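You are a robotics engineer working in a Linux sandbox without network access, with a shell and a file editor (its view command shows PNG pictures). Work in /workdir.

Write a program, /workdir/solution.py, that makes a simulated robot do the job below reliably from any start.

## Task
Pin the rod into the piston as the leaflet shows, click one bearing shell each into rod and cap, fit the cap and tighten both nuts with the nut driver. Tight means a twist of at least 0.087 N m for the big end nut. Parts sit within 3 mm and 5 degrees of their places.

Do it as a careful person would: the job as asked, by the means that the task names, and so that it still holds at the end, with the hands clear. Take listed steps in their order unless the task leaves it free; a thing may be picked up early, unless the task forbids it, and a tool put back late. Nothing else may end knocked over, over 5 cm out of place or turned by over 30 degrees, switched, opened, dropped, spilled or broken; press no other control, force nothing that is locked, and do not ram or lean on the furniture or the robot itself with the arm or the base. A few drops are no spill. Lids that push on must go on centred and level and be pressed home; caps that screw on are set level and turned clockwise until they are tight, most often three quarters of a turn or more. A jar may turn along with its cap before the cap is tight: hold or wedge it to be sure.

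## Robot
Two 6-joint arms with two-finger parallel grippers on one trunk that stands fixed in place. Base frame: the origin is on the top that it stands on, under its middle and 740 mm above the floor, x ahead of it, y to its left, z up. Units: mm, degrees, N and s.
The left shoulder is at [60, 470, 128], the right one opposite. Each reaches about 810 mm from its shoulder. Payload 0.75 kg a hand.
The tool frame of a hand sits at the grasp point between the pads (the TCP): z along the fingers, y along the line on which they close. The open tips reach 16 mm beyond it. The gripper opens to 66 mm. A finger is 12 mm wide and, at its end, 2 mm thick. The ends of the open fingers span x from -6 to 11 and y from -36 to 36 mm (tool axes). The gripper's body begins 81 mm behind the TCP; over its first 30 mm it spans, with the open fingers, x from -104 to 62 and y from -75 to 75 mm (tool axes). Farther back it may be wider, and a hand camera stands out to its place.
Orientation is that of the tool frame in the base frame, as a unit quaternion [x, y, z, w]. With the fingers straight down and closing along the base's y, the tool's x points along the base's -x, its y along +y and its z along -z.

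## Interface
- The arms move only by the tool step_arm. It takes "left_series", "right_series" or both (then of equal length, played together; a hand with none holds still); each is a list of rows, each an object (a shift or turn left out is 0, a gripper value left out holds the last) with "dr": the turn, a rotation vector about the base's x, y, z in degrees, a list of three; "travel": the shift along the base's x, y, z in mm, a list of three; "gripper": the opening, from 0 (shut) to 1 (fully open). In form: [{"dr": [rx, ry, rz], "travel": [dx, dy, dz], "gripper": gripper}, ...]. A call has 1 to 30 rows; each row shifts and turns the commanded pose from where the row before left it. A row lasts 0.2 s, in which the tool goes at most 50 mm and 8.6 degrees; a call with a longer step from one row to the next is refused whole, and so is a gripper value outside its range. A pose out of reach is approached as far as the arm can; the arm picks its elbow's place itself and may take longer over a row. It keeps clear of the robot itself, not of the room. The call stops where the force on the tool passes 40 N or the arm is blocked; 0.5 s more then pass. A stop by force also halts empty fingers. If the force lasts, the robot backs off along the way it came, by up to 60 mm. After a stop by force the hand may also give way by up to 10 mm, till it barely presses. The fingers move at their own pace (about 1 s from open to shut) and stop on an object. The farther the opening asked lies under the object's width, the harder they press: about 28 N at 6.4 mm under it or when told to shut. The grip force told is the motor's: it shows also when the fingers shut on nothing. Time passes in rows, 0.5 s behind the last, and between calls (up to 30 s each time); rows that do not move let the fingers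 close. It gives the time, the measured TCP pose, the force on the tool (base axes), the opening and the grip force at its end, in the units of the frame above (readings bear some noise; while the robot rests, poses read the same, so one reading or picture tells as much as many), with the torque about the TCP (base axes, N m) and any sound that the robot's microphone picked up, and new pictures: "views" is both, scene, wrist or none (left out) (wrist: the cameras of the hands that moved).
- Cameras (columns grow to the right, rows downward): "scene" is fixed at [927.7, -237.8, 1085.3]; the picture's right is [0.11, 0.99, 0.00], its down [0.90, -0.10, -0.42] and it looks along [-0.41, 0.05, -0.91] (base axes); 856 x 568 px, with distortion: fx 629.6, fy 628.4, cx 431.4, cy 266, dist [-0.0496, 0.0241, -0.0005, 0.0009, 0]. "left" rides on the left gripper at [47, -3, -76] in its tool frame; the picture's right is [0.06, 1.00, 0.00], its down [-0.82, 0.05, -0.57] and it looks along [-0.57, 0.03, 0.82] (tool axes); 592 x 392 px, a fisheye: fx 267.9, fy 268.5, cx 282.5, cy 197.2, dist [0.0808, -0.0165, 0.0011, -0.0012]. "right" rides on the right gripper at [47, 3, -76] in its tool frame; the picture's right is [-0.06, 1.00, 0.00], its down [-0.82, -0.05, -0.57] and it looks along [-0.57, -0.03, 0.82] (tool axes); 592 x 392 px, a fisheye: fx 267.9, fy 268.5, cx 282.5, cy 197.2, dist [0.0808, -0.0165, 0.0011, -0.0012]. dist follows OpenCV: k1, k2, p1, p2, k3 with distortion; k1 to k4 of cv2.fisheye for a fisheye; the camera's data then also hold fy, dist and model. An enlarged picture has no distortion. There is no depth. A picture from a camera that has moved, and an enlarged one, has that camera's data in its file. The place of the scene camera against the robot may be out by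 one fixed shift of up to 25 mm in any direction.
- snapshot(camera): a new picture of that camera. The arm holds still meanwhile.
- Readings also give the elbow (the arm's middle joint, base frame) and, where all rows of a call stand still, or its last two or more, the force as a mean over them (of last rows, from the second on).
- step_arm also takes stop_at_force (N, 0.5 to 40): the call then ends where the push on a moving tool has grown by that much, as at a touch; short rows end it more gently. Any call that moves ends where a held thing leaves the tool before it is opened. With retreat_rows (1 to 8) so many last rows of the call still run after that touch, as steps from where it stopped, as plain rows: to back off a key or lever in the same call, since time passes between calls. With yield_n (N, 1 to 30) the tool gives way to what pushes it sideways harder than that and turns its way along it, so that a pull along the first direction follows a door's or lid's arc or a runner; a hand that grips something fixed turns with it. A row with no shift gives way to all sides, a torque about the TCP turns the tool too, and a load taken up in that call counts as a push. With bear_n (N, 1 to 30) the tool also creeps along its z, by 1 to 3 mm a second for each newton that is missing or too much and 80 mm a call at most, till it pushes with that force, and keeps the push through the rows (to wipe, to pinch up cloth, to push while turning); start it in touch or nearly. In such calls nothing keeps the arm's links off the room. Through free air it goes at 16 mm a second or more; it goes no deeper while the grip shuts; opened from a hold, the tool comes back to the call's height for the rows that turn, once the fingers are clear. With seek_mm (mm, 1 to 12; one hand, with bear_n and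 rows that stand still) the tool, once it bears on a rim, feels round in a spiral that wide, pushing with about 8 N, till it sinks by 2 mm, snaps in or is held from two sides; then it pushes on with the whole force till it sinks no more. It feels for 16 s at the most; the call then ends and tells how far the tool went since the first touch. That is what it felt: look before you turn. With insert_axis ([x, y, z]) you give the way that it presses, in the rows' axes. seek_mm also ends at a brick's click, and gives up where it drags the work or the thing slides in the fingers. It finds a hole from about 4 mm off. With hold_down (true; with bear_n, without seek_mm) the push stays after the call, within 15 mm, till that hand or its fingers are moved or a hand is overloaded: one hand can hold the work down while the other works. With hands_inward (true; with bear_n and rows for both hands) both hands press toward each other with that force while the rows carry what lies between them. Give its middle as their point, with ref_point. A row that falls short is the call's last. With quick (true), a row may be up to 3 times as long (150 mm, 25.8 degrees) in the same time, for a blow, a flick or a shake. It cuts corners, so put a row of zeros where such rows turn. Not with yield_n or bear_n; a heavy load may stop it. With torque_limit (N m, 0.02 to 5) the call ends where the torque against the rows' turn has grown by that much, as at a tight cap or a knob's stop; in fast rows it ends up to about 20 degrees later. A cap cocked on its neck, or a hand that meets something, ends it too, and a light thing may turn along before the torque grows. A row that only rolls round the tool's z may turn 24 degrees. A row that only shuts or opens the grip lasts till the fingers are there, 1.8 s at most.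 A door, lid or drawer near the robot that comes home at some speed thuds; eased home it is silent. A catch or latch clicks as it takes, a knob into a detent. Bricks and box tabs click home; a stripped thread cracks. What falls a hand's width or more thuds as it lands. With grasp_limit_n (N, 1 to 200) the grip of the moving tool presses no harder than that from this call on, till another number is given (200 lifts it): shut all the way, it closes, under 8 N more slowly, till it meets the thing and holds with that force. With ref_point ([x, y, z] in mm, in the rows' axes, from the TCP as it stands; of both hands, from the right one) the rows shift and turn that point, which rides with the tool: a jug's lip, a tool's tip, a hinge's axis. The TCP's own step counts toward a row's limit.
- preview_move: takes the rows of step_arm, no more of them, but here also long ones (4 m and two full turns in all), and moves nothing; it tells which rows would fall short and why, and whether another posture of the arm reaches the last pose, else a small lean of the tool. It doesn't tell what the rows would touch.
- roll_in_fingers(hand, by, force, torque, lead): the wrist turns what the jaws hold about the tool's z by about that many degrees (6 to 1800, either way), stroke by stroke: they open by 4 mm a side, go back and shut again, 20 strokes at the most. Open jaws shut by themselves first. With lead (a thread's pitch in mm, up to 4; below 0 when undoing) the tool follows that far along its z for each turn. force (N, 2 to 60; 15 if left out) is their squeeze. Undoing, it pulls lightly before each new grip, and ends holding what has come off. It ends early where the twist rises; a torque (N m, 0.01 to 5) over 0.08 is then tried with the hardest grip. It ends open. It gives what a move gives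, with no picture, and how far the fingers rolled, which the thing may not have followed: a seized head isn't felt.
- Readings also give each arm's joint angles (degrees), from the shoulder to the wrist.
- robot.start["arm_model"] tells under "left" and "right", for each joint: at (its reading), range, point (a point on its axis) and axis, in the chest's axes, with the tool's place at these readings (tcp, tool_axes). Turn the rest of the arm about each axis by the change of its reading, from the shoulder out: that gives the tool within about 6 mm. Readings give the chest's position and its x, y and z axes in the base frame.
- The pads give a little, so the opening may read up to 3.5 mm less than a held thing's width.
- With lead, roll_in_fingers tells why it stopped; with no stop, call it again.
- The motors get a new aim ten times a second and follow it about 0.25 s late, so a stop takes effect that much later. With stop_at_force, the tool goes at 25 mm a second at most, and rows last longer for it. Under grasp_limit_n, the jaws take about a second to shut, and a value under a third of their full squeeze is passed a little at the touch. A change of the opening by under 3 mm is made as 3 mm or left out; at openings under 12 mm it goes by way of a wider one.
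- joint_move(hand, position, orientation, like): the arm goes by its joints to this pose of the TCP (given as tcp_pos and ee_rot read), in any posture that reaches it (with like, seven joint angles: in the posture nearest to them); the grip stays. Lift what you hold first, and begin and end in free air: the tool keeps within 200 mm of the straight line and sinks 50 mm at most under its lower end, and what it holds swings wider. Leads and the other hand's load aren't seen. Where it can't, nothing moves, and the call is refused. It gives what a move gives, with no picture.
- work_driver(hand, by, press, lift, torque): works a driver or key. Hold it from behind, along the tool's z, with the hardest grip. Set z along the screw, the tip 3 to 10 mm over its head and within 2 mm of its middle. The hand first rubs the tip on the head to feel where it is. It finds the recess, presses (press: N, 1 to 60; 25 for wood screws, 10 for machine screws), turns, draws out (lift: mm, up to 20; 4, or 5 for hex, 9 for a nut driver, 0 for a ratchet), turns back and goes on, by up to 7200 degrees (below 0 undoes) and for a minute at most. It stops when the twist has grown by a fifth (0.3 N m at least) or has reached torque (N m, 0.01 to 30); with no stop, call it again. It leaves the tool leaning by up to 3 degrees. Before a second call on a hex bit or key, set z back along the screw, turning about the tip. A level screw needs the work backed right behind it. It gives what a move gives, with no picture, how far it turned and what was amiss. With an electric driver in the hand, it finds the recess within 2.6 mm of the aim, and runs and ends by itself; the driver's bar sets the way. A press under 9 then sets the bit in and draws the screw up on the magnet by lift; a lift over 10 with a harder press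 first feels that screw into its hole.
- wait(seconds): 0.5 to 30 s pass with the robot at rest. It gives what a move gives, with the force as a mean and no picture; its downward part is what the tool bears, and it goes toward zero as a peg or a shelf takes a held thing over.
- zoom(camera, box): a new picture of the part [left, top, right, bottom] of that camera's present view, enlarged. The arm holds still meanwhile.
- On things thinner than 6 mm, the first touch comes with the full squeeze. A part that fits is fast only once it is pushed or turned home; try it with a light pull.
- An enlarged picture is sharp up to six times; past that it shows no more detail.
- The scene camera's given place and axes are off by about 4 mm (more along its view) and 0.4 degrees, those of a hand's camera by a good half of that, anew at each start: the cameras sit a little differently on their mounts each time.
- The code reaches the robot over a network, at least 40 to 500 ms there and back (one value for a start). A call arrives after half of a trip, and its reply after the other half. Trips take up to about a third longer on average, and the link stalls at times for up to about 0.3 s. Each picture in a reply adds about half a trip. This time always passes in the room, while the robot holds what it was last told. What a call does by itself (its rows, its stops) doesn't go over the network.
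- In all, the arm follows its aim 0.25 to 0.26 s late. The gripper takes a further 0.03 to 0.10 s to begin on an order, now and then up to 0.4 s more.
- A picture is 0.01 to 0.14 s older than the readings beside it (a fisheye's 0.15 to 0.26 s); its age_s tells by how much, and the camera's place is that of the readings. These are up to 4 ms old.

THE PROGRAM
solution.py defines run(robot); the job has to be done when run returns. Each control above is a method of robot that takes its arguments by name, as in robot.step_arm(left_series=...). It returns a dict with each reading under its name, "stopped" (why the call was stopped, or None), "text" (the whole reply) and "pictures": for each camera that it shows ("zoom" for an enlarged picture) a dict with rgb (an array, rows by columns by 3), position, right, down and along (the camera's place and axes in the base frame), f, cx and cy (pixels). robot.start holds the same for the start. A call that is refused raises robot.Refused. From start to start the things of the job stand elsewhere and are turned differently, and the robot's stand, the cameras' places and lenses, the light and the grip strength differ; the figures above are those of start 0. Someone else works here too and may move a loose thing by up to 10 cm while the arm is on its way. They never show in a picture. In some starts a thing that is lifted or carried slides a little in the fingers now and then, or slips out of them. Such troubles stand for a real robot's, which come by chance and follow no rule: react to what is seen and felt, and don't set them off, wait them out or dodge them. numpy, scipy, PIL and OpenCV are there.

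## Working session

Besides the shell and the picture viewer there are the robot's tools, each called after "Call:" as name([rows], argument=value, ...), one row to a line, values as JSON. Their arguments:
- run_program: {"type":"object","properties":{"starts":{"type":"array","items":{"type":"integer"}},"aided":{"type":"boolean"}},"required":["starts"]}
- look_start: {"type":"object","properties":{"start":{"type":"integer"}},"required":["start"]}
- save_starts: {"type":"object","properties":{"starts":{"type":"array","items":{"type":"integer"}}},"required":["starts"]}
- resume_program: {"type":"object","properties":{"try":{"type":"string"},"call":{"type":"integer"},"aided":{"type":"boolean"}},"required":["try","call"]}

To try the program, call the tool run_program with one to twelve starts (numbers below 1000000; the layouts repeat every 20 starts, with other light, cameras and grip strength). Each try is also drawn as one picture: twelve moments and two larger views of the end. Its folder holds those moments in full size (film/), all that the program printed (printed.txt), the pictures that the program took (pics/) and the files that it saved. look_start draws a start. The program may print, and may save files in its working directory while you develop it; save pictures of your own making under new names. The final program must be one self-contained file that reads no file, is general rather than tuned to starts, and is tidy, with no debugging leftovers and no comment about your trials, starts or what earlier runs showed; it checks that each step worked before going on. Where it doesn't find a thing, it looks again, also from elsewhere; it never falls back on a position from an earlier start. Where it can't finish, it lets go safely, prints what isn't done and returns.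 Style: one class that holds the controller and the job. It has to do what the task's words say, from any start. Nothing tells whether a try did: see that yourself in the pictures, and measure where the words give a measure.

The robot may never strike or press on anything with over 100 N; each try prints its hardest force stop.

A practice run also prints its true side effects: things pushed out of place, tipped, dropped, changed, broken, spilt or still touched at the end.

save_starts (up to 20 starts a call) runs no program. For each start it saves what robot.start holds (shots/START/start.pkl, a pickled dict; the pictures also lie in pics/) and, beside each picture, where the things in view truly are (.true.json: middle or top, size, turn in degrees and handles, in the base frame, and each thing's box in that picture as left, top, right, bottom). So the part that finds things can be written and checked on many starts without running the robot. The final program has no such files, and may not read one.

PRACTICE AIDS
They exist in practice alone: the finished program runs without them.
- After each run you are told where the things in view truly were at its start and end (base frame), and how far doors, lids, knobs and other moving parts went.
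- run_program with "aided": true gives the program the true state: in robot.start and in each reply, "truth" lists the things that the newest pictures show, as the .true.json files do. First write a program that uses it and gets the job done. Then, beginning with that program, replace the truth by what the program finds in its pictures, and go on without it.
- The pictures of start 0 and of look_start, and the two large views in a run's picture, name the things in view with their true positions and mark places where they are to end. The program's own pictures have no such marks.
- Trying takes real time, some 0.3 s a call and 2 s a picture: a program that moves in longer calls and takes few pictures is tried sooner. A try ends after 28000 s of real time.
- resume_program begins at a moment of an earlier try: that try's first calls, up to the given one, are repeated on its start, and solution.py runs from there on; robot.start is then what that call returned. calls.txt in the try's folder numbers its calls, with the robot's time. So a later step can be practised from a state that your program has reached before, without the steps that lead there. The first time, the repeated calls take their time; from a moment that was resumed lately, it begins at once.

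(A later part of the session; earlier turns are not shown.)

```bash
cd /workdir; cat src/e_job.py | sed -n 400,780p
```

```text
    def body(self, name):
        return bundled(box_points(self.models[name].boxes, 9), 0.0)

    def corners(self, name):
        return apply(self.where(name), box_points(self.models[name].boxes, 999))

    def match(self, views, names, marks, seeds):
        """Fits the named things, and the cameras to the marks; the share tells how well the worst of them shows."""
        seen = [*names, *(view.carrier for view in views)]
        free = list(dict.fromkeys(link for name in seen for link in lineage(self.things, name)))
        rows = np.concatenate([self.twist_rows(name) for name in free])
        prior, best = rows @ self.doubt @ rows.T, None
        for seed in range(seeds):
            result = fit(views, self.things, free, prior, {*names, *marks}, seed)
            best = result if best is None or result.score > best.score else best
            met = np.array([best.match.get(name, (0, 0)) for name in names or marks])
            best.share = met[:, 0].min() if names else met[:, 1].sum() / max(sum(met[:, 1] / met[:, 0].clip(0.01)), 1)
            if best.share > 0.75:
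                break
        return best

    def recognise(self, views, names, marks=("board",), least=0.6):
        """Learns from the views if the named things all show as they should; returns those that do not."""
        for name in set(map(self.root, names)):
            self.unsettle(name, spread(0.06, 0.06))
        result = self.match(views, names, marks, 6)
        if result.share > least:
            self.learn(result)
        return [name for name in names if result.match.get(name, (0, 0))[0] <= least]

    def rediscover(self, views, name, poses, doubt, parent=None, least=0.66):
        """Tries these poses for a thing, and takes the best if it shows as it should."""
        things, known, found = dict(self.things), self.doubt.copy(), []
        for T in poses:
            self.put(name, T, doubt(T), parent)
            found.append((self.match(views, [name], ("board",), 1), T))
        found = [(result, T) for result, T in found if result.share > least and result.match[name][1] > 30]
        if found:
            result, T = max(found, key=lambda pair: pair[0].share * np.sqrt(pair[0].match[name][1]))
            self.put(name, T, doubt(T), parent)
            self.learn(result)
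            self.unsettle(name, doubt(T) / 4)
        else:
            self.things, self.doubt = things, known
        return bool(found)

    def find_in_hand(self, name):
        """Looks for a thing that has slid or turned between the pads."""
        side, held = self.things[name].parent, self.things[name].pose
        view = self.view(side, apply(self.things[side].pose, box_points(np.array([(-45, 45, -35, 35, -15, 45)]), 99)))
        plane, slides = pose(PAD - 4 * Z, (90, 0, 0)), np.arange(-20, 21, 1.0)
        found = search_plane(view.picture, inv(plane) @ self.things[side + " camera"].pose, self.models[name].shape,
                             inv(plane) @ held, slides, slides, np.arange(-60, 61, 3), 2, 12,
                             [(self.things[side].shape, inv(plane))])
        return self.rediscover([view], name, [held] + [plane @ T for T, _ in found], lambda T: between_pads(T, 2), side)

    def look(self, cameras, names, points=None, marks=("board",), turns=()):
        """Takes enlarged pictures of the named things and learns where they are; tells whether they were there.

        The first of them may also have turned about its z by one of the turns.
        """
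        self.pause()
        points = np.concatenate([self.corners(name) for name in names]) if points is None else points
        views = [self.view(camera, points) for camera in cameras]
        self.find_turn(views, names, marks, turns)
        astray = self.recognise(views, names, marks)
        if not astray:
            return True
        self.follow_board()
        for name in set(map(self.root, astray)):
            if self.things[name].parent in SIDES:
                self.find_in_hand(name)
            else:
                self.unsettle(name, spread(1.2, 1.5))
        self.find_turn(views, names, marks, turns)
        return not self.recognise(views, names, marks)

    def find_turn(self, views, names, marks, turns):
        """Gives the first of the named things that one of the turns about its z which suits the views best."""
        thing, scores = self.things[names[0]], {}
        T = thing.pose
        for turn in turns:
            thing.pose = T @ spin(2, turn)
            scores[turn] = self.match(views, names, marks, 1).score
        thing.pose = T @ spin(2, max(scores, key=scores.get, default=0))

    def search(self, view, name, place, reach):
        """Looks in a view for a part that rests on the board or the table within reach of a place."""
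        camera, shape, step = self.where(view.carrier), self.models[name].shape, reach / 22
        xs, ys = place[:2, None] + np.arange(-22, 23) * step
        tolerance = int(np.clip(round(0.5 * step * view.picture["f"] / norm(camera[:3, 3] - place)), 1, 6))
        last, found = self.where(name) if name in self.things else np.eye(4), []
        for ground in {ground_at((x, y)) for x in xs[::11] for y in ys[::11]}:
            for rest, period in RESTS[name.split()[0]]:
                size = np.linalg.norm(apply(rest, shape.points)[:, :2], axis=1).max()
                yaws = np.arange(-period / 2, period / 2, np.clip(np.degrees(step / size), 3, 10))
                yaws += turn_of(flattened(last @ inv(rest)))[2]
                found += [(score, T) for T, score in search_plane(view.picture, camera, shape, pose(ground * Z) @ rest, xs, ys, yaws, tolerance, 4)
                          if ground_at(apply(T @ inv(rest), 0 * Z)) == ground]
        poses = [T for _, T in sorted(found, key=lambda pair: -pair[0])[:10]]
        flat, leaning = spread((step + 0.7, step + 0.7, 0.2), (0.3, 0.3, 5)), spread(step + 2, 8)
        return (self.rediscover([view], name, poses, functools.partial(in_world, flat), least=0.7)
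                or name not in NUTS and self.rediscover([view], name, poses[:5], functools.partial(in_world, leaning), least=0.74))

    # ------------------------------------------------------------ moving

    def play(self, side, commands, gaps=(), **options):
        """Sends commanded postures as rows, some with a new gap; returns the last reply, early if a call was stopped."""
        arm, rows, gaps = self.arms[side], [], dict(gaps)
        for k, T in enumerate(tool_pose(side, np.array(commands))):
            travel, turn = T[:3, 3] - arm.command[:3, 3], turn_of(T @ inv(arm.command))
            count = int(max(norm(travel) / 48, norm(turn) / 8.3) / (3 if options.get("quick") else 1)) + 1
            travel, turn = np.round(travel / count, 1), np.round(turn / count, 2)
            still = norm(travel) < 0.15 and norm(turn) < 0.025
            rows += [{} if still else {"travel": travel.tolist(), "dr": turn.tolist()} for _ in range(count)]
            if gaps.get(k) is not None:
                rows[-count]["gripper"] = float(np.clip(gaps[k] / 66, 0, 1))
            if not still:
                arm.command = pose(arm.command[:3, 3] + count * travel, turn_of(pose(turn=count * turn) @ arm.command))
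        for part in np.array_split(rows, -(-len(rows) // 30)):
            reply = self.take_in(self.robot.step_arm(**{side + "_series": list(part)}, **options))
            if reply["stopped"]:
                arm.command = tool_pose(side, arm.posture)
                break
        return reply

    def holding(self, side, posture):
        """The command that just holds the arm and its load in a posture."""
        command = posture - sag(posture) + self.arms[side].bias
        for name, (weight, height) in LOADS.items():
            if self.holder(name) == side:
                middle = apply(inv(self.things[side].pose) @ self.where(name), height * Z)
                command += give(side, posture, weight * tool_pose(side, posture)[2, :3], middle)
        return command

    def commands(self, side, way):
        """The commands that bring the joints to these postures in turn, in spite of their sag and friction."""
        arm = self.arms[side]
        moves = np.diff(np.r_[[arm.posture], way], axis=0)
        rest = np.array([self.holding(side, posture) for posture in way])
        return rest + np.sign(moves) * (slack(way, moves) + arm.play)

    def adapt(self, side, aim, moves):
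        """Learns about sag and friction from how near a move through free air came to its aim."""
        arm, back = self.arms[side], np.linalg.inv(jacobian(side, aim))
        noise = back @ MOVE_NOISE @ back.T + np.diag(np.where(np.abs(moves) > 0.5 * LEAST_MOVES, 0.02, 0.15) ** 2)
        rows = np.c_[np.eye(6), np.diag(np.sign(moves))]
        gain = np.linalg.solve(rows @ arm.friction_doubt @ rows.T + noise, rows @ arm.friction_doubt).T
        step = gain @ (aim - arm.posture).clip(-1, 1)
        arm.bias, arm.play = arm.bias + step[:6], arm.play + step[6:]
        arm.friction_doubt = arm.friction_doubt - gain @ rows @ arm.friction_doubt + 0.03 * FRICTION_DOUBT

    def follow(self, side, corners, step, **options):
        """Goes through these postures at about step mm a row, easing in and out."""
        corners = np.array([self.arms[side].posture, *corners])
        lengths = np.r_[0, np.cumsum(np.linalg.norm(np.diff(corners, axis=0) * LEVERS, axis=1))]
        share = eased(lengths[-1] / step * 1.3)
        way = np.array([np.interp(share * lengths[-1], lengths, joint) for joint in corners.T]).T
        return self.play(side, self.commands(side, way), **options)

    def command(self, side, posture):
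        """Gives the joints a new command close to the last; this is more exact than rows are."""
        arm, T = self.arms[side], tool_pose(side, posture)
        if joint_room(posture, JOINT_ENDS) > 0:
            try:
                like = np.insert(posture * JOINT_SIGNS[side], 2, 0).tolist()
                reply = self.take_in(self.robot.joint_move(hand=side, position=T[:3, 3].tolist(), like=like,
                                                           orientation=Rotation.from_matrix(T[:3, :3]).as_quat().tolist()))
                arm.command = tool_pose(side, arm.posture) if reply["stopped"] else T
                return reply
            except self.robot.Refused:
                pass
        return self.play(side, np.linspace(posture_for(side, arm.command), posture, 3)[1:], yield_n=30)

    def move(self, side, goal, push=None):
        """A short, straight move of the tool to a pose, through free air or with a push (N) on what it meets."""
        aim = self.posture(side, goal)
        moves = aim - self.arms[side].posture
        lead = 0 if push is None else give(side, aim, push @ goal[:3, :3])
        reply = self.command(side, self.commands(side, aim[None])[0] + lead)
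        if push is None and not reply["stopped"]:
            self.adapt(side, aim, moves)
        return reply

    def glide(self, side, goal, step=12, push=None):
        """Goes straight to a pose in short moves, which keep closer to the line than a long one does."""
        start = self.things[side].pose
        twist = twist_of(inv(start) @ goal).reshape(2, 3)
        count = int(norm(twist[0]) / step) + 1
        for k in range(count):
            self.move(side, start @ pose(*twist * (k + 1) / count), push)

    def shove(self, side, goal, way, force, most, step=2.5):
        """Pushes on along a way to a pose, harder while that sticks; returns how far the tool stayed behind."""
        def behind():
            return (goal - self.things[side].pose)[:3, 3] @ way

        while behind() > 0.8 and force <= most:
            rest = max(behind() - step, 0)
            self.move(side, pose(-rest * way) @ goal, force * way)
            force = max(force + np.clip(0.7 * (behind() - rest), -1, 2), 0)
        return behind()

    def widest_arc(self, sides, centre, tools, gap, without):
        """The longest clockwise stroke round the z of a centre: the hand, its first pose on the centre and the angle."""
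        turns, arcs = spin(2, np.arange(0, -360, -5)), []
        for side, T in itertools.product(sides, tools):
            poses = centre @ turns @ T
            cost, postures = self.strain(side, poses, gap, without), self.posture(side, poses)
            good = (cost < 3.5) & (np.abs(postures - np.roll(postures, 1, 0)).max(1) < 25)
            for k in np.nonzero(good)[0]:
                count = int(np.cumprod(np.roll(good, -k)[:25]).sum())
                arcs.append((count - np.roll(cost, -k)[:count].mean(), side, turns[k] @ T, 5.0 * (count - 1)))
        if not arcs:
            raise Unfinished("no hand has room to turn there")
        return max(arcs, key=lambda arc: arc[0])[1:]

    def orbit(self, side, centre, T, angle, step):
        """The postures in which the tool swings clockwise round a stud, from its pose T on that, following the thread."""
        turns = eased(abs(angle) / step) * angle
        return self.posture(side, np.array([centre @ screwed(turn) @ T for turn in turns]))

    def stroke(self, side, centre, T, angle, force, wide):
        """Shuts the fingers, swings them round a stud, opens them and swings back; returns their gap while shut."""
        way = self.orbit(side, centre, T, angle, 17)
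        way = np.r_[way, way[-2::-1], [self.posture(side, centre @ T)]]
        out, back = np.split(self.commands(side, way), 2)
        arm = self.arms[side]
        self.play(side, [posture_for(side, arm.command), *out], {0: 20}, quick=True, grasp_limit_n=force)
        gap = arm.gap
        self.play(side, [posture_for(side, arm.command), *back], {0: wide}, quick=True, grasp_limit_n=200)
        return gap

    def bear(self, side, push=0 * Z, point=PAD):
        """Lets the arm rest where it is, or push from there with a point of the tool."""
        arm = self.arms[side]
        lead = give(side, arm.posture, push @ self.things[side].pose[:3, :3], point)
        return self.command(side, self.holding(side, arm.posture) + lead)

    def miss(self, side, goal, points):
        """How far these points of the tool are, in the world, from where they are at the goal."""
        return apply(self.things[side].pose, points) - apply(goal, points)

    def settle(self, side, goal, way, tolerance=0.5, points=FINGERTIPS, tries=5):
        """Comes to a pose along a way, again and again till the points lie close to their places across that way."""
        arm, way = self.arms[side], unit(way)
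        for attempt in range(tries):
            aim = self.posture(side, goal)
            moves = aim - self.posture(side, pose(-3 * way) @ goal)
            moves = np.where(moves < 0, -1, 1) * np.maximum(np.abs(moves), LEAST_MOVES)
            if attempt or (goal - self.things[side].pose)[:3, 3] @ way < 5:
                self.move(side, self.true_pose(side, aim - moves))
            self.move(side, goal)
            miss = self.miss(side, goal, points)
            miss = np.linalg.norm(miss - 0.6 * np.outer(miss @ way, way), axis=1).max()
            if miss < tolerance * (1 + 0.12 * attempt):
                break
        return miss

    def fingers(self, side, gap):
        """Opens or shuts the fingers; returns their gap."""
        self.take_in(self.robot.step_arm(**{side + "_series": [{"gripper": float(np.clip(gap / 66, 0, 1))}]},
                                         grasp_limit_n=200))
        return self.arms[side].gap

    # ------------------------------------------------------------ keeping clear

    def surroundings(self, side, without=()):
        """The boxes that this arm has to keep out of."""
        other, base = OTHER[side], self.arms[side].base
        placed = [(self.where(name), self.models[name].boxes) for name in self.things if name in self.models
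                  and self.holder(name) != side and not set(without) & set(lineage(self.things, name))]
        placed += [(base, ROOM_BOXES), (base @ pose(SHOULDERS[other]), FOOT_BOXES)]
        if "ground" not in without:
            placed.append((np.eye(4), GROUND_BOXES))
        if other not in without:
            placed += self.arm_boxes(other, self.arms[other].posture)
        return obstacles(placed)

    def arm_boxes(self, side, posture):
        arm = self.arms[side]
        placed = [(arm.base @ T, boxes) for T, boxes in zip(links(side, posture + arm.offsets), ARM_BOXES)]
        return placed + [(self.true_pose(side, posture), hand_boxes(arm.gap))]

    def travel(self, side, goal, gap=None, margin=20):
        """Goes to a pose or a posture through free air; the fingers change their gap as it sets out."""
        arm, boxes = self.arms[side], self.surroundings(side)
        bodies = [(np.eye(4), hand_body(round(arm.gap)), 0 if gap is None else 0.2)]
        bodies += [] if gap is None else [(np.eye(4), hand_body(round(gap)), 0)]
        bodies += [(inv(self.things[side].pose) @ self.where(name), self.body(name), 0)
                   for name in PARTS if name in self.things and self.holder(name) == side]

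        def level(postures):
            """The piston hangs by the rim of its skirt, so it has to stay upright."""
            if self.load(side) != "piston":
                return postures
            held = self.things["piston"].pose
            return self.posture(side, flattened(self.true_pose(side, postures) @ held, 1) @ inv(held))

        def room(postures):
            postures = level(postures)
            tools, gone = self.true_pose(side, postures), np.linalg.norm((postures - arm.posture) * LEVERS, axis=1)
            return np.min([clearance(tools @ T, body, boxes, margin + 1) + fading * gone for T, body, fading in bodies]
                          + [arm_clearance(side, postures + arm.offsets, arm.base, boxes, margin + 1),
                             15 * joint_room(postures, JOINT_ENDS)], 0)

        goal = goal if goal.ndim == 1 else self.posture(side, goal)
        path = room(goal[None])[0] > 0.5 and (plan_path(arm.posture, goal, room, margin)
                                              or plan_path(arm.posture, goal, room, margin / 3))
        if not path:
            raise Unfinished(f"there is no free way for the {side} arm")
        way = level(np.concatenate([between(a, b, 14) for a, b in zip(path, path[1:])]))
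        if self.follow(side, way, 30 if self.load(side) else 45, gaps={0: gap})["stopped"]:
            raise Unfinished(f"the {side} arm met something on its way")
        if self.load(side):
            self.unsettle(self.load(side), in_world(spread((0.2, 0.2, 1.2), 0.3), self.where(self.load(side))))

    def park(self, side):
        if norm(self.arms[side].posture - PARKING[side]) > 5:
            self.travel(side, PARKING[side], margin=30)

    def strain(self, side, poses, gap, without=(), want=3, limit=LIMIT, ends=JOINT_RANGE):
        """How awkward each pose of the tool is: near the end of a joint's range, near something, or where it failed before."""
        arm, boxes = self.arms[side], self.surroundings(side, (OTHER[side], *without))
        postures = self.posture(side, poses)
        room = joint_room(postures, ends)
        cost = short_of(room, 30, 30) + short_of(room, 9, 5) + short_of(room, 1, 0.15) + short_of(poses[:, 2, 0], 0, 1)
        for snag in arm.snags:
            cost += 3 * (np.linalg.norm((postures - snag) * LEVERS, axis=1) < 40)
        near = cost < limit
        if near.any():
            cost[near] += short_of(clearance(poses[near], hand_body(gap), boxes, want), want, want / 3.75)
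            near = cost < limit
        if near.any():
            room = arm_clearance(side, postures[near] + arm.offsets, arm.base, boxes, 18)
            cost[near] += short_of(room, 18, 6) + short_of(room, 3, 0.5)
        return cost

    def viewpoint(self, side, spot, distance, swing=0, roll=0):
        """A pose from which a hand's camera sees a spot, and how awkward or hidden it is."""
        dice, out = np.random.default_rng(1), spot - apply(self.arms[side].base, SHOULDERS[side])
        heading = np.degrees(np.arctan2(out[1], out[0])) + swing + dice.normal(0, 12, 200)
        poses = hand_poses(spot, dice.uniform(15, 60, 200), heading, roll) @ pose((distance / 3, 0, -distance))
        boxes, ahead = self.surroundings(side), apply(inv(poses[0]), spot)
        cost = self.strain(side, poses, 66) + short_of(clearance(poses, hand_body(66), boxes, 45), 45, 8)
        sight = np.linspace(CAMERA_MOUNTS[side][:3, 3], ahead, 32)
        for short in (15, 50):
            cost += 8 * (clearance(poses, bundled(sight[np.linalg.norm(sight - ahead, axis=1) > short], 6.0), boxes, 1) < 0)
        return poses[cost.argmin()], cost.min()

    def look_over(self, spot, distance):
        """Brings a free hand's camera to where it sees a spot; returns the hand, or None if neither gets there."""
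        choices = [(*self.viewpoint(side, spot, distance, swing, roll), side)
                   for side in SIDES if not self.load(side) for swing in (0, -40, 40) for roll in (0, -100, 100)]
        T, cost, side = min(choices, key=lambda choice: choice[1])
        if cost < 45:
            self.park(OTHER[side])
            self.travel(side, T, gap=66, margin=30)
            self.orient(side)
            return side

    def orient(self, side):
        """Learns from a wide view of the board where a hand truly is; returns that view."""
        self.pause()
        view = self.view(side)
        self.unsettle(side + " rest", 3 * ARM_DOUBTS["rest"])
        self.recognise([view], (), ("board", *(name for name in set(HOMES) - self.lost if self.at_home(name))))
        return view

    def at_home(self, name):
        return name in HOMES and norm(self.where(name)[:3, 3] - HOMES[name]) < 8

    def calibrate(self, side):
        """Learns how the arm's readings are off, from a few views of the board."""
        spot = np.array([-20, 60 if side == "left" else -60, 70])
        for distance, swing, roll in ((230, 0, 0), (200, 35, 30), (170, -35, -30), (150, 0, 0)):
            self.travel(side, self.viewpoint(side, spot, distance, swing, roll)[0], margin=35)
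            self.spot_nuts(self.orient(side))
        self.park(side)
```

```bash
cd /workdir; cat src/f_steps.py
```

```text
    # ------------------------------------------------------------ taking and handing on

    def grip_costs(self, side, name, grip, places, way):
        """How awkward each grip is with the thing at each of the places, and shifted along its way from there."""
        poses = (np.array(places)[:, None] @ grip.poses).reshape(-1, 4, 4)
        cost = np.tile(grip.costs, len(places))
        for T, gap, want, weight in ((poses, grip.gap, 3, 1), (backed(poses, 40), grip.gap, 7, 0.6),
                                     *((pose(shift) @ poses, grip.width, 5, 0.6) for shift in way)):
            near = cost < 60
            cost[near] += weight * self.strain(side, T[near], round(gap), [name], want)
            cost[~near] += 20
        return cost.reshape(len(places), -1)

    def grasp(self, side, name, grip, T, sink=0):
        """Comes up to a thing, looks at it and shuts the fingers on it, after they have sunk by so much onto the ground.

        T is the tool's pose in the thing's frame.
        """
        self.travel(side, backed(self.where(name) @ T, 40), gap=grip.gap)
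        self.arms[side].grip = grip
        if not self.holder(name):
            self.orient(side)
        self.expect(name, self.look([side], [name]) or self.look([side, "scene"], [name]))
        self.move(side, backed(self.where(name) @ T, 16))
        self.look([side], [name])
        goal = self.where(name) @ T
        if grip.gap - grip.width < 10:
            self.settle(side, backed(goal, 11), goal[:3, 2], 0.8)
            self.move(side, backed(goal, 6))
        reached = self.settle(side, goal, goal[:3, 2], 0.8) < 3
        if sink:
            self.move(side, pose(-sink * Z) @ goal, 0 * Z)
        if not reached or not max(grip.width - 4.3, 0.45 * grip.width) < self.fingers(side, 0) < grip.width + 1.3:
            self.arms[side].snags.append(self.posture(side, goal))
            self.unsettle(name, spread(1.5, 2))
            raise Unfinished(f"the fingers missed the {name}")
        pads = pose(PAD - grip.depth * Z)
        slip = twist_of(inv(goal @ pads) @ self.things[side].pose @ pads) * [1, 0, 1, 0.5, 1, 0]
        held = inv(T @ pads @ pose(*slip.reshape(2, 3)) @ inv(pads))
        self.put(name, held, between_pads(held), side)
        self.reweigh(side)

    def expect(self, name, seen):
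        """Breaks a step off if a thing was not seen where it should be."""
        if not seen:
            self.miss_thing(name, "is not where it should be")

    def reweigh(self, side):
        """Notes that the arm will sag differently now that it has taken or left a thing."""
        arm = self.arms[side]
        arm.friction_doubt = arm.friction_doubt + FRICTION_DOUBT

    def loosened(self, name):
        """Notes that a held thing may have shifted between the pads."""
        self.unsettle(name, between_pads(self.things[name].pose))

    def let_go(self, name, doubt, place=None, parent=None):
        """Lets go of a thing, which stays where it is or settles at a place on its new parent."""
        side = self.holder(name)
        if place is None:
            place = inv(self.where(parent)) @ self.where(name)
        self.put(name, place, doubt, parent)
        self.draw_back(side)

    def draw_back(self, side):
        """Opens the fingers and backs away along them."""
        self.bear(side)
        self.fingers(side, self.arms[side].grip.gap)
        self.reweigh(side)
        self.move(side, backed(self.things[side].pose, 35))
        self.arms[side].grip = None

    def tool_for(self, name, T):
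        """The pose of the tool that brings a held thing to this pose."""
        return T @ inv(self.where(name)) @ self.things[self.holder(name)].pose

    def hand_over(self, name, aim):
        """Passes a thing in the air to the other hand, which takes it by a grip that suits the aim."""
        giver, dice, lean = self.holder(name), np.random.default_rng(0), self.handling[name].lean
        taker, grip, held = aim.side, aim.grip, inv(self.things[name].pose)
        costs = aim.costs + clash(self.arms[giver].grip, held[None], grip, grip.poses)[0]
        first, tilt, second = dice.uniform(0, (360, lean, 360), (20000, 3)).T
        places = spin(2, first) @ spin(1, tilt) @ spin(2, second)
        places[:, :3, 3] = dice.uniform((300, -200, 140), (580, 200, 480), (len(places), 3))
        places = self.arms[giver].base @ places
        places = places[joint_room(self.posture(giver, places @ held)) > 5]
        room = clearance(places, self.body(name), self.surroundings(giver, [taker]), 40)
        own, choices = short_of(room, 40, 6) + places[:, 2, 3] / 100 + short_of(places[:, 0, 3], -130, 40), []
        for k in np.argsort(costs)[:30]:
            if choices and costs[k] + 4 > min(choice[0] for choice in choices):
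                break
            ends = [(giver, places @ held), (taker, places @ grip.poses[k]), (taker, backed(places @ grip.poses[k], 40))]
            postures = np.array([self.posture(side, T) for side, T in ends])
            cost = short_of(joint_room(postures), 25, 10).sum(0) + self.effort(giver, ends[0][1], self.arms[giver].posture)
            cost += self.effort(taker, ends[1][1], aim.postures[k]) / 2 + own
            good = np.argsort(cost)[:150]
            cost = costs[k] + cost[good] + sum(self.strain(side, T[good], 66, [name], 20) for side, T in ends)
            choices += [(c + self.crowding(taker, *postures[:, n]), k, places[n]) for c, n in sorted(zip(cost, good))[:10]]
        _, k, place = min(choices, key=lambda choice: choice[0])
        self.travel(giver, place @ held, margin=25)
        self.bear(giver)
        self.grasp(taker, name, grip, grip.poses[k])
        self.draw_back(giver)
        self.park(giver)
        self.expect(name, self.look([taker], [name]) or self.look([taker, "scene"], [name]))

    def crowding(self, side, others, *postures):
        """How near an arm in these postures comes to the other arm in its posture, the two hands apart."""
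        arm, boxes = self.arms[side], self.arm_boxes(OTHER[side], others)
        room = np.minimum(arm_clearance(side, np.array(postures) + arm.offsets, arm.base, obstacles(boxes), 40),
                          clearance(self.true_pose(side, np.array(postures)), hand_body(66), obstacles(boxes[:2]), 40))
        return short_of(room, 40, 10).sum()

    def free_spots(self, name, rest):
        """Poses in which a held thing could be put down on the board, and how awkward each is."""
        side, dice = self.holder(name), np.random.default_rng(0)
        held = only(self.arms[side].grip, inv(self.things[name].pose)[None], [0.0])
        spots = spin(2, dice.uniform(0, 360, 40000)) @ rest
        spots[:, :3, 3] += dice.uniform((-130, -300, BOARD_TOP), (70, 300, BOARD_TOP), (len(spots), 3))
        spots = spots[joint_room(self.posture(side, spots @ held.poses[0])) > 6]
        body = bundled(box_points(self.models[name].boxes, 18), 0.0)
        cost = short_of(clearance(spots, body, self.surroundings(side, (OTHER[side], "ground")), 20), 20, 4)
        spots, cost = spots[cost < 8][:1500], cost[cost < 8][:1500]
        cost += self.grip_costs(side, name, held, spots, [25 * Z])[:, 0]
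        cost += self.effort(side, spots @ held.poses[0], self.arms[side].posture)
        good = np.argsort(cost)[:500]
        return spots[good], cost[good]

    def put_down(self, name, spot, rest):
        """Lowers a held thing onto the board and lets go of it."""
        side = self.holder(name)
        self.travel(side, self.tool_for(name, pose(25 * Z) @ spot))
        if name not in self.lost:
            self.look([side], [name])
        for height in (7, -1):
            self.advance(name, pose(height * Z) @ spot, -Z)
        place = flattened(self.where(name) @ inv(rest)) @ pose(BOARD_TOP * Z) @ rest
        self.let_go(name, in_world(spread((1, 1, 0.3), (0.3, 0.3, 2)), spot), place)

    def lay_aside(self, name):
        """Puts a held thing on a free spot of the board, turned as it is."""
        rest = pose(turn=turn_of(self.where(name)))
        rest[2, 3] = -apply(rest, box_points(self.models[name].boxes, 999))[:, 2].min()
        spots = self.free_spots(name, rest)[0]
        self.check(len(spots), f"there is no place to lay the {name} down")
        self.put_down(name, spots[0], rest)

    def stand(self, name, rest, aims):
        """Puts a held thing on the board where it is easy to take again by the grip of one of the aims."""
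        spots, cost = self.free_spots(name, rest)
        retaking = []
        for aim in aims:
            costs = aim.costs + grounded(aim.grip, rest)
            few = np.argsort(costs)[:8]
            grip = only(aim.grip, aim.grip.poses[few], aim.costs[few])
            retaking.append(self.grip_costs(aim.side, name, grip, spots, [25 * Z]) + (aim.side != self.holder(name))
                            + self.effort(aim.side, spots[:, None] @ grip.poses, aim.postures[few]))
        cost += np.concatenate(retaking, 1).min(1)
        self.check(len(cost) and cost.min() < 90, f"there is no place to stand the {name}")
        self.put_down(name, spots[cost.argmin()], rest)

    def lift(self, name, way):
        """Lifts a thing that the fingers have just taken by these shifts, and sees how they hold it."""
        side = self.holder(name)
        start = self.things[side].pose
        self.move(side, pose(5 * unit(way[0])) @ start, 0 * Z)
        for shift in way:
            self.glide(side, pose(shift) @ start, 14)
        self.loosened(name)
        self.expect(name, self.look([side], [name]) or self.look([side, "scene"], [name]))

    def effort(self, side, poses, postures):
        """How far an arm has to go from poses to postures, as a cost; a wrist that must swing round counts the most."""
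        moves = self.posture(side, poses.reshape(-1, 4, 4)).reshape(*poses.shape[:-2], 6) - postures
        return np.linalg.norm(moves * LEVERS, axis=-1) / 500 + short_of(150, np.abs(moves).max(-1), 30)

    def endings(self, name, kinds, places, before):
        """Aims: for each hand and kind of grip, what it costs at least to bring a thing to one of the places, and how."""
        out = []
        for side, grip in kinds:
            costs = self.grip_costs(side, name, grip, places, before)
            best = costs.argmin(0)
            out.append(Record(side=side, grip=grip, costs=costs.min(0), best=best,
                              postures=self.posture(side, np.array(places)[best] @ grip.poses)))
        return out

    def regrips(self, name, side, grip, aims):
        """The ways from a hand's grip to the grips of the aims, by a rest on the board or from hand to hand."""
        rests = self.handling[name].rests
        for rest in rests:
            retaking = min((aim.costs + grounded(aim.grip, rest)).min() for aim in aims)
            yield Record(costs=grounded(grip, rest) + retaking + 12, go=functools.partial(self.stand, name, rest, aims))
        for aim in aims:
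            few = np.argsort(aim.costs)[:40]
            few = few[aim.costs[few] < LIMIT]
            if not rests and aim.side != side and len(few):
                yield Record(costs=(aim.costs[few] + clash(grip, grip.poses, aim.grip, aim.grip.poses[few])).min(1) + 7,
                             go=functools.partial(self.hand_over, name, aim))

    def relayed(self, name, aims):
        """Aims that are one change of grip away from the given ones."""
        out = []
        for side, grip in itertools.product(SIDES, self.handling[name].relays):
            ways = [way.costs for way in self.regrips(name, side, grip, aims)]
            if ways:
                out.append(Record(side=side, grip=grip, costs=grip.costs + np.min(ways, 0),
                                  postures=np.tile(PARKING[side], (len(grip.poses), 1))))
        return out

    def choose(self, name, lift, places, before):
        """The easiest way to get a thing to one of the places: which hand takes it how, and what comes next.

        The shifts of lift lead it off its place, those of before off the new one.
        """
        how, holder, here = self.handling[name], self.holder(name), self.where(name)
        aims = self.endings(name, itertools.product(SIDES, how.finals), places, before)
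        if holder:
            relays = [(holder, only(self.arms[holder].grip, inv(self.things[name].pose)[None], np.zeros(1)))]
            direct = self.endings(name, relays * relays[0][1].final, places, before)
        else:
            relays, direct = itertools.product(SIDES, how.relays), aims

        def taking(side, grip):
            return np.zeros(1) if holder else self.grip_costs(side, name, grip, [here], lift)[0]

        plans = [Record(side=aim.side, grip=aim.grip, go=None, best=aim.best, costs=aim.costs + taking(aim.side, aim.grip)
                        + self.effort(aim.side, here @ aim.grip.poses, aim.postures)) for aim in direct]
        starts = []
        for side, grip in relays:
            costs = taking(side, grip)
            few = np.argsort(costs)[:40]
            few = few[costs[few] < LIMIT]
            starts += [(side, only(grip, grip.poses[few], costs[few]))] * bool(len(few))
        for depth, enough in enumerate((7, 22)):
            if starts and not any(plan.costs.min() < enough for plan in plans):
                aims = self.relayed(name, aims) if depth else aims
                plans += [Record(side=side, grip=grip, go=way.go, costs=grip.costs + way.costs)
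                          for side, grip in starts for way in self.regrips(name, side, grip, aims) if aims]
        plan = min(plans, key=lambda plan: plan.costs.min(), default=None)
        return plan if plan and plan.costs.min() < LIMIT else None

    def fetch(self, name, lift, places, before):
        """Gets a thing into a hand that can bring it to one of the places; returns the hand and the place's number."""
        for _ in range(7):
            self.locate(name)
            if self.on_ground(name):
                lift = [25 * Z]
            plan = self.choose(name, lift, places, before)
            cost = plan.costs.min() if plan else LIMIT + 12
            if name in NUTS and self.on_ground(name) and cost > 26 and self.shift(name, places, before, cost - 12):
                continue
            self.check(plan, f"no hand can bring the {name} to its place")
            k = plan.costs.argmin()
            self.park(OTHER[plan.side])
            if not self.holder(name):
                self.grasp(plan.side, name, plan.grip, plan.grip.poses[k])
                self.lift(name, lift)
            if plan.go is None:
                return plan.side, plan.best[k]
            plan.go()
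        raise Unfinished(f"the {name} does not come to lie right in a hand")

    def on_ground(self, name):
        """Whether a part lies on the bare board or table."""
        corners = self.corners(name)
        return not self.holder(name) and not self.at_home(name) and corners[:, 2].min() < ground_at(corners.mean(0)) + 6

    def pinch(self, side, name):
        """What the least awkward slanted grip of a hand on a nut costs, and that grip; it is sifted from random ones."""
        dice, middle, gap = np.random.default_rng(0), self.corners(name).mean(0), 17
        place = np.r_[middle[:2], ground_at(middle)]
        angles = np.c_[dice.uniform((0, 0, -28), (360, 62, 28), (40000, 3)), dice.choice((0, 180), 40000)]
        room = joint_room(self.posture(side, slanted_poses(place, gap, angles)), JOINT_ENDS)
        angles = angles[np.argsort(room < 0, kind="stable")[:2500]]
        for jitter in (6, 3, 1.5, 0):
            poses = slanted_poses(place, gap, angles)
            cost = short_of(15, np.abs(angles[:, 2]), 5) + sum(self.strain(side, T, gap, [name], 3, 400, JOINT_ENDS)
                                                               for T in (pose(2 * Z) @ poses, backed(poses, 40)))
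            angles = np.repeat(angles[np.argsort(cost)[:20]], 40, 0) + dice.normal(0, jitter, (800, 4)) * [1, 1, 1, 0]
        return cost.min(), side, Record(width=11.5, gap=gap, depth=1.5, final=False, poses=poses[[cost.argmin()]])

    def shift(self, name, places, before, limit):
        """Moves a nut from a tight place to an open one, if a slanted grip costs less than the limit; tells whether so."""
        here, middle = self.where(name), self.corners(name).mean(0)
        cost, side, grip = min((self.pinch(side, name) for side in SIDES), key=lambda choice: choice[0])
        if cost < limit:
            self.park(OTHER[side])
            self.grasp(side, name, grip, inv(here) @ grip.poses[0], sink=2.5)
            self.lost.add(name)
            self.glide(side, backed(self.things[side].pose, 30), 8, 0 * Z)
            aims = self.endings(name, itertools.product(SIDES, self.handling[name].finals), places, before)
            self.stand(name, pose(-np.r_[middle[:2], ground_at(middle)]) @ here, aims + self.relayed(name, aims))
        return cost < limit

    def locate(self, name):
        """Finds a part that is not where it was, or whose place is known only roughly."""
        if name not in self.lost:
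            return
        if self.holder(name) and not self.find_in_hand(name):
            self.lay_aside(name)
        found = (self.holder(name) or name in self.things and not self.on_ground(name) and self.look_under(name)
                 or any(self.inspect(name, place) for place in apart(self.likely_places(name), 8)))
        self.check(found, f"the {name} is not to be found")
        self.lost.discard(name)

    def look_under(self, name):
        """Looks for a part where it was last, and in what it may have sunk into from there."""
        last, corners = self.where(name), self.corners(name)
        drops = np.arange(0, min(corners[:, 2].min(), 65), 5)
        corners = np.r_[corners + 12 * Z, corners - (drops[-1] + 10) * Z]
        side = self.look_over(corners.mean(0), 110)
        views = [self.view(camera, corners) for camera in (side, "scene") if camera]
        return self.rediscover(views, name, [pose(-drop * Z) @ last for drop in drops],
                               functools.partial(in_world, spread((1.5, 1.5, 2.5), 3)), least=0.68)

    def inspect(self, name, place):
        """Looks from close by for a part that lies near a place."""
        distance, reach, size = (80, 16, 30) if name in NUTS else (140, 85, 125)
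        place = np.r_[place[:2], ground_at(place)]
        box = place + box_points(np.array([(-size, size, -size, size, 0, size / 2)]), 999)
        cameras = filter(None, (self.look_over(place + 5 * Z, distance), "scene"))
        return any(self.search(self.view(camera, box), name, place, reach) for camera in cameras)

    def likely_places(self, name):
        """Where a part may lie: under where it was, where the scene camera shows something, and then all over the table."""
        if name in self.things:
            yield self.corners(name).mean(0)
        for side in SIDES:
            self.park(side)
        view, others = self.view("scene"), [other for other in PARTS if other != name and other in self.things]
        if name in NUTS:
            yield from self.nut_spots(view, set(others) & set(NUTS))[:3]
        else:
            known = [*map(self.corners, others), *self.backdrop.parts]
            yield from [place for _, place in changed_spots(view.picture, self.backdrop.picture, self.where("scene camera"), known)[:4]]
        for y, x in itertools.product((-85, 85, -255, 255, -425, 425), (-40, 120, -200)):
            if name in NUTS:
                side = self.look_over(np.array([x, y, BOARD_TOP + 5]), 190)
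                yield from self.nut_spots(self.view(side), set(others) & set(NUTS))[:2] if side else ()
            else:
                yield np.array([x, y, 0])

    def sits(self, name, places, shift, turn):
        """Whether a part that no hand holds lies so near one of these places."""
        self.locate(name)
        offsets = np.array([self.offset(name, T) for T in np.reshape(places, (-1, 4, 4))])
        return not self.holder(name) and (np.linalg.norm(offsets, axis=2) < [shift, turn]).all(1).any()

    def attach(self, name, parent):
        """Notes that a part which has been found by itself sits on another."""
        if self.things[name].parent != parent:
            self.put(name, inv(self.where(parent)) @ self.where(name), spread(0.5, 1), parent)

    def bring(self, name, T, way, points, tolerance=0.5):
        """Settles a held thing at a pose, so that these points of it lie true across the way."""
        return self.settle(self.holder(name), self.tool_for(name, T), way, tolerance, apply(self.things[name].pose, points))

    def advance(self, name, T, way, force=0):
        """Moves a held thing straight on to a pose; returns how far it stayed behind along the way."""
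        self.move(self.holder(name), self.tool_for(name, T), force * way)
        return (T - self.where(name))[:3, 3] @ way

    def feed(self, name, places, way, forces):
        """Moves a held thing on through these poses, pushing harder where it sticks; tells whether it came through."""
        forces = list(forces)
        for T in places:
            while self.advance(name, T, way, forces[0]) > 1.9:
                del forces[0]
                if not forces:
                    return False
        return True

    def handier(self, costs, poses):
        """The hand and the pose that cost least, given the costs of the poses for each hand; parks the other hand."""
        side = min(SIDES, key=lambda side: costs[side].min() + 2 * (norm(self.arms[side].posture - PARKING[side]) < 5))
        self.park(OTHER[side])
        return side, poses[costs[side].argmin()]

    def point_at(self, name, point, tilts):
        """Brings the shut fingertips of the handier arm over a point of a thing; returns the arm and its pose on the thing."""
        poses = pokes(apply(self.where(name), point), -Z, tilts, range(0, 360, 15)).poses
        side, T = self.handier({side: self.strain(side, pose(4 * Z) @ poses, 0, want=4)
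                                + self.strain(side, pose(25 * Z) @ poses, 0, want=12) for side in SIDES}, poses)
        self.travel(side, pose(25 * Z) @ T, gap=0)
        return side, inv(self.where(name)) @ T
```

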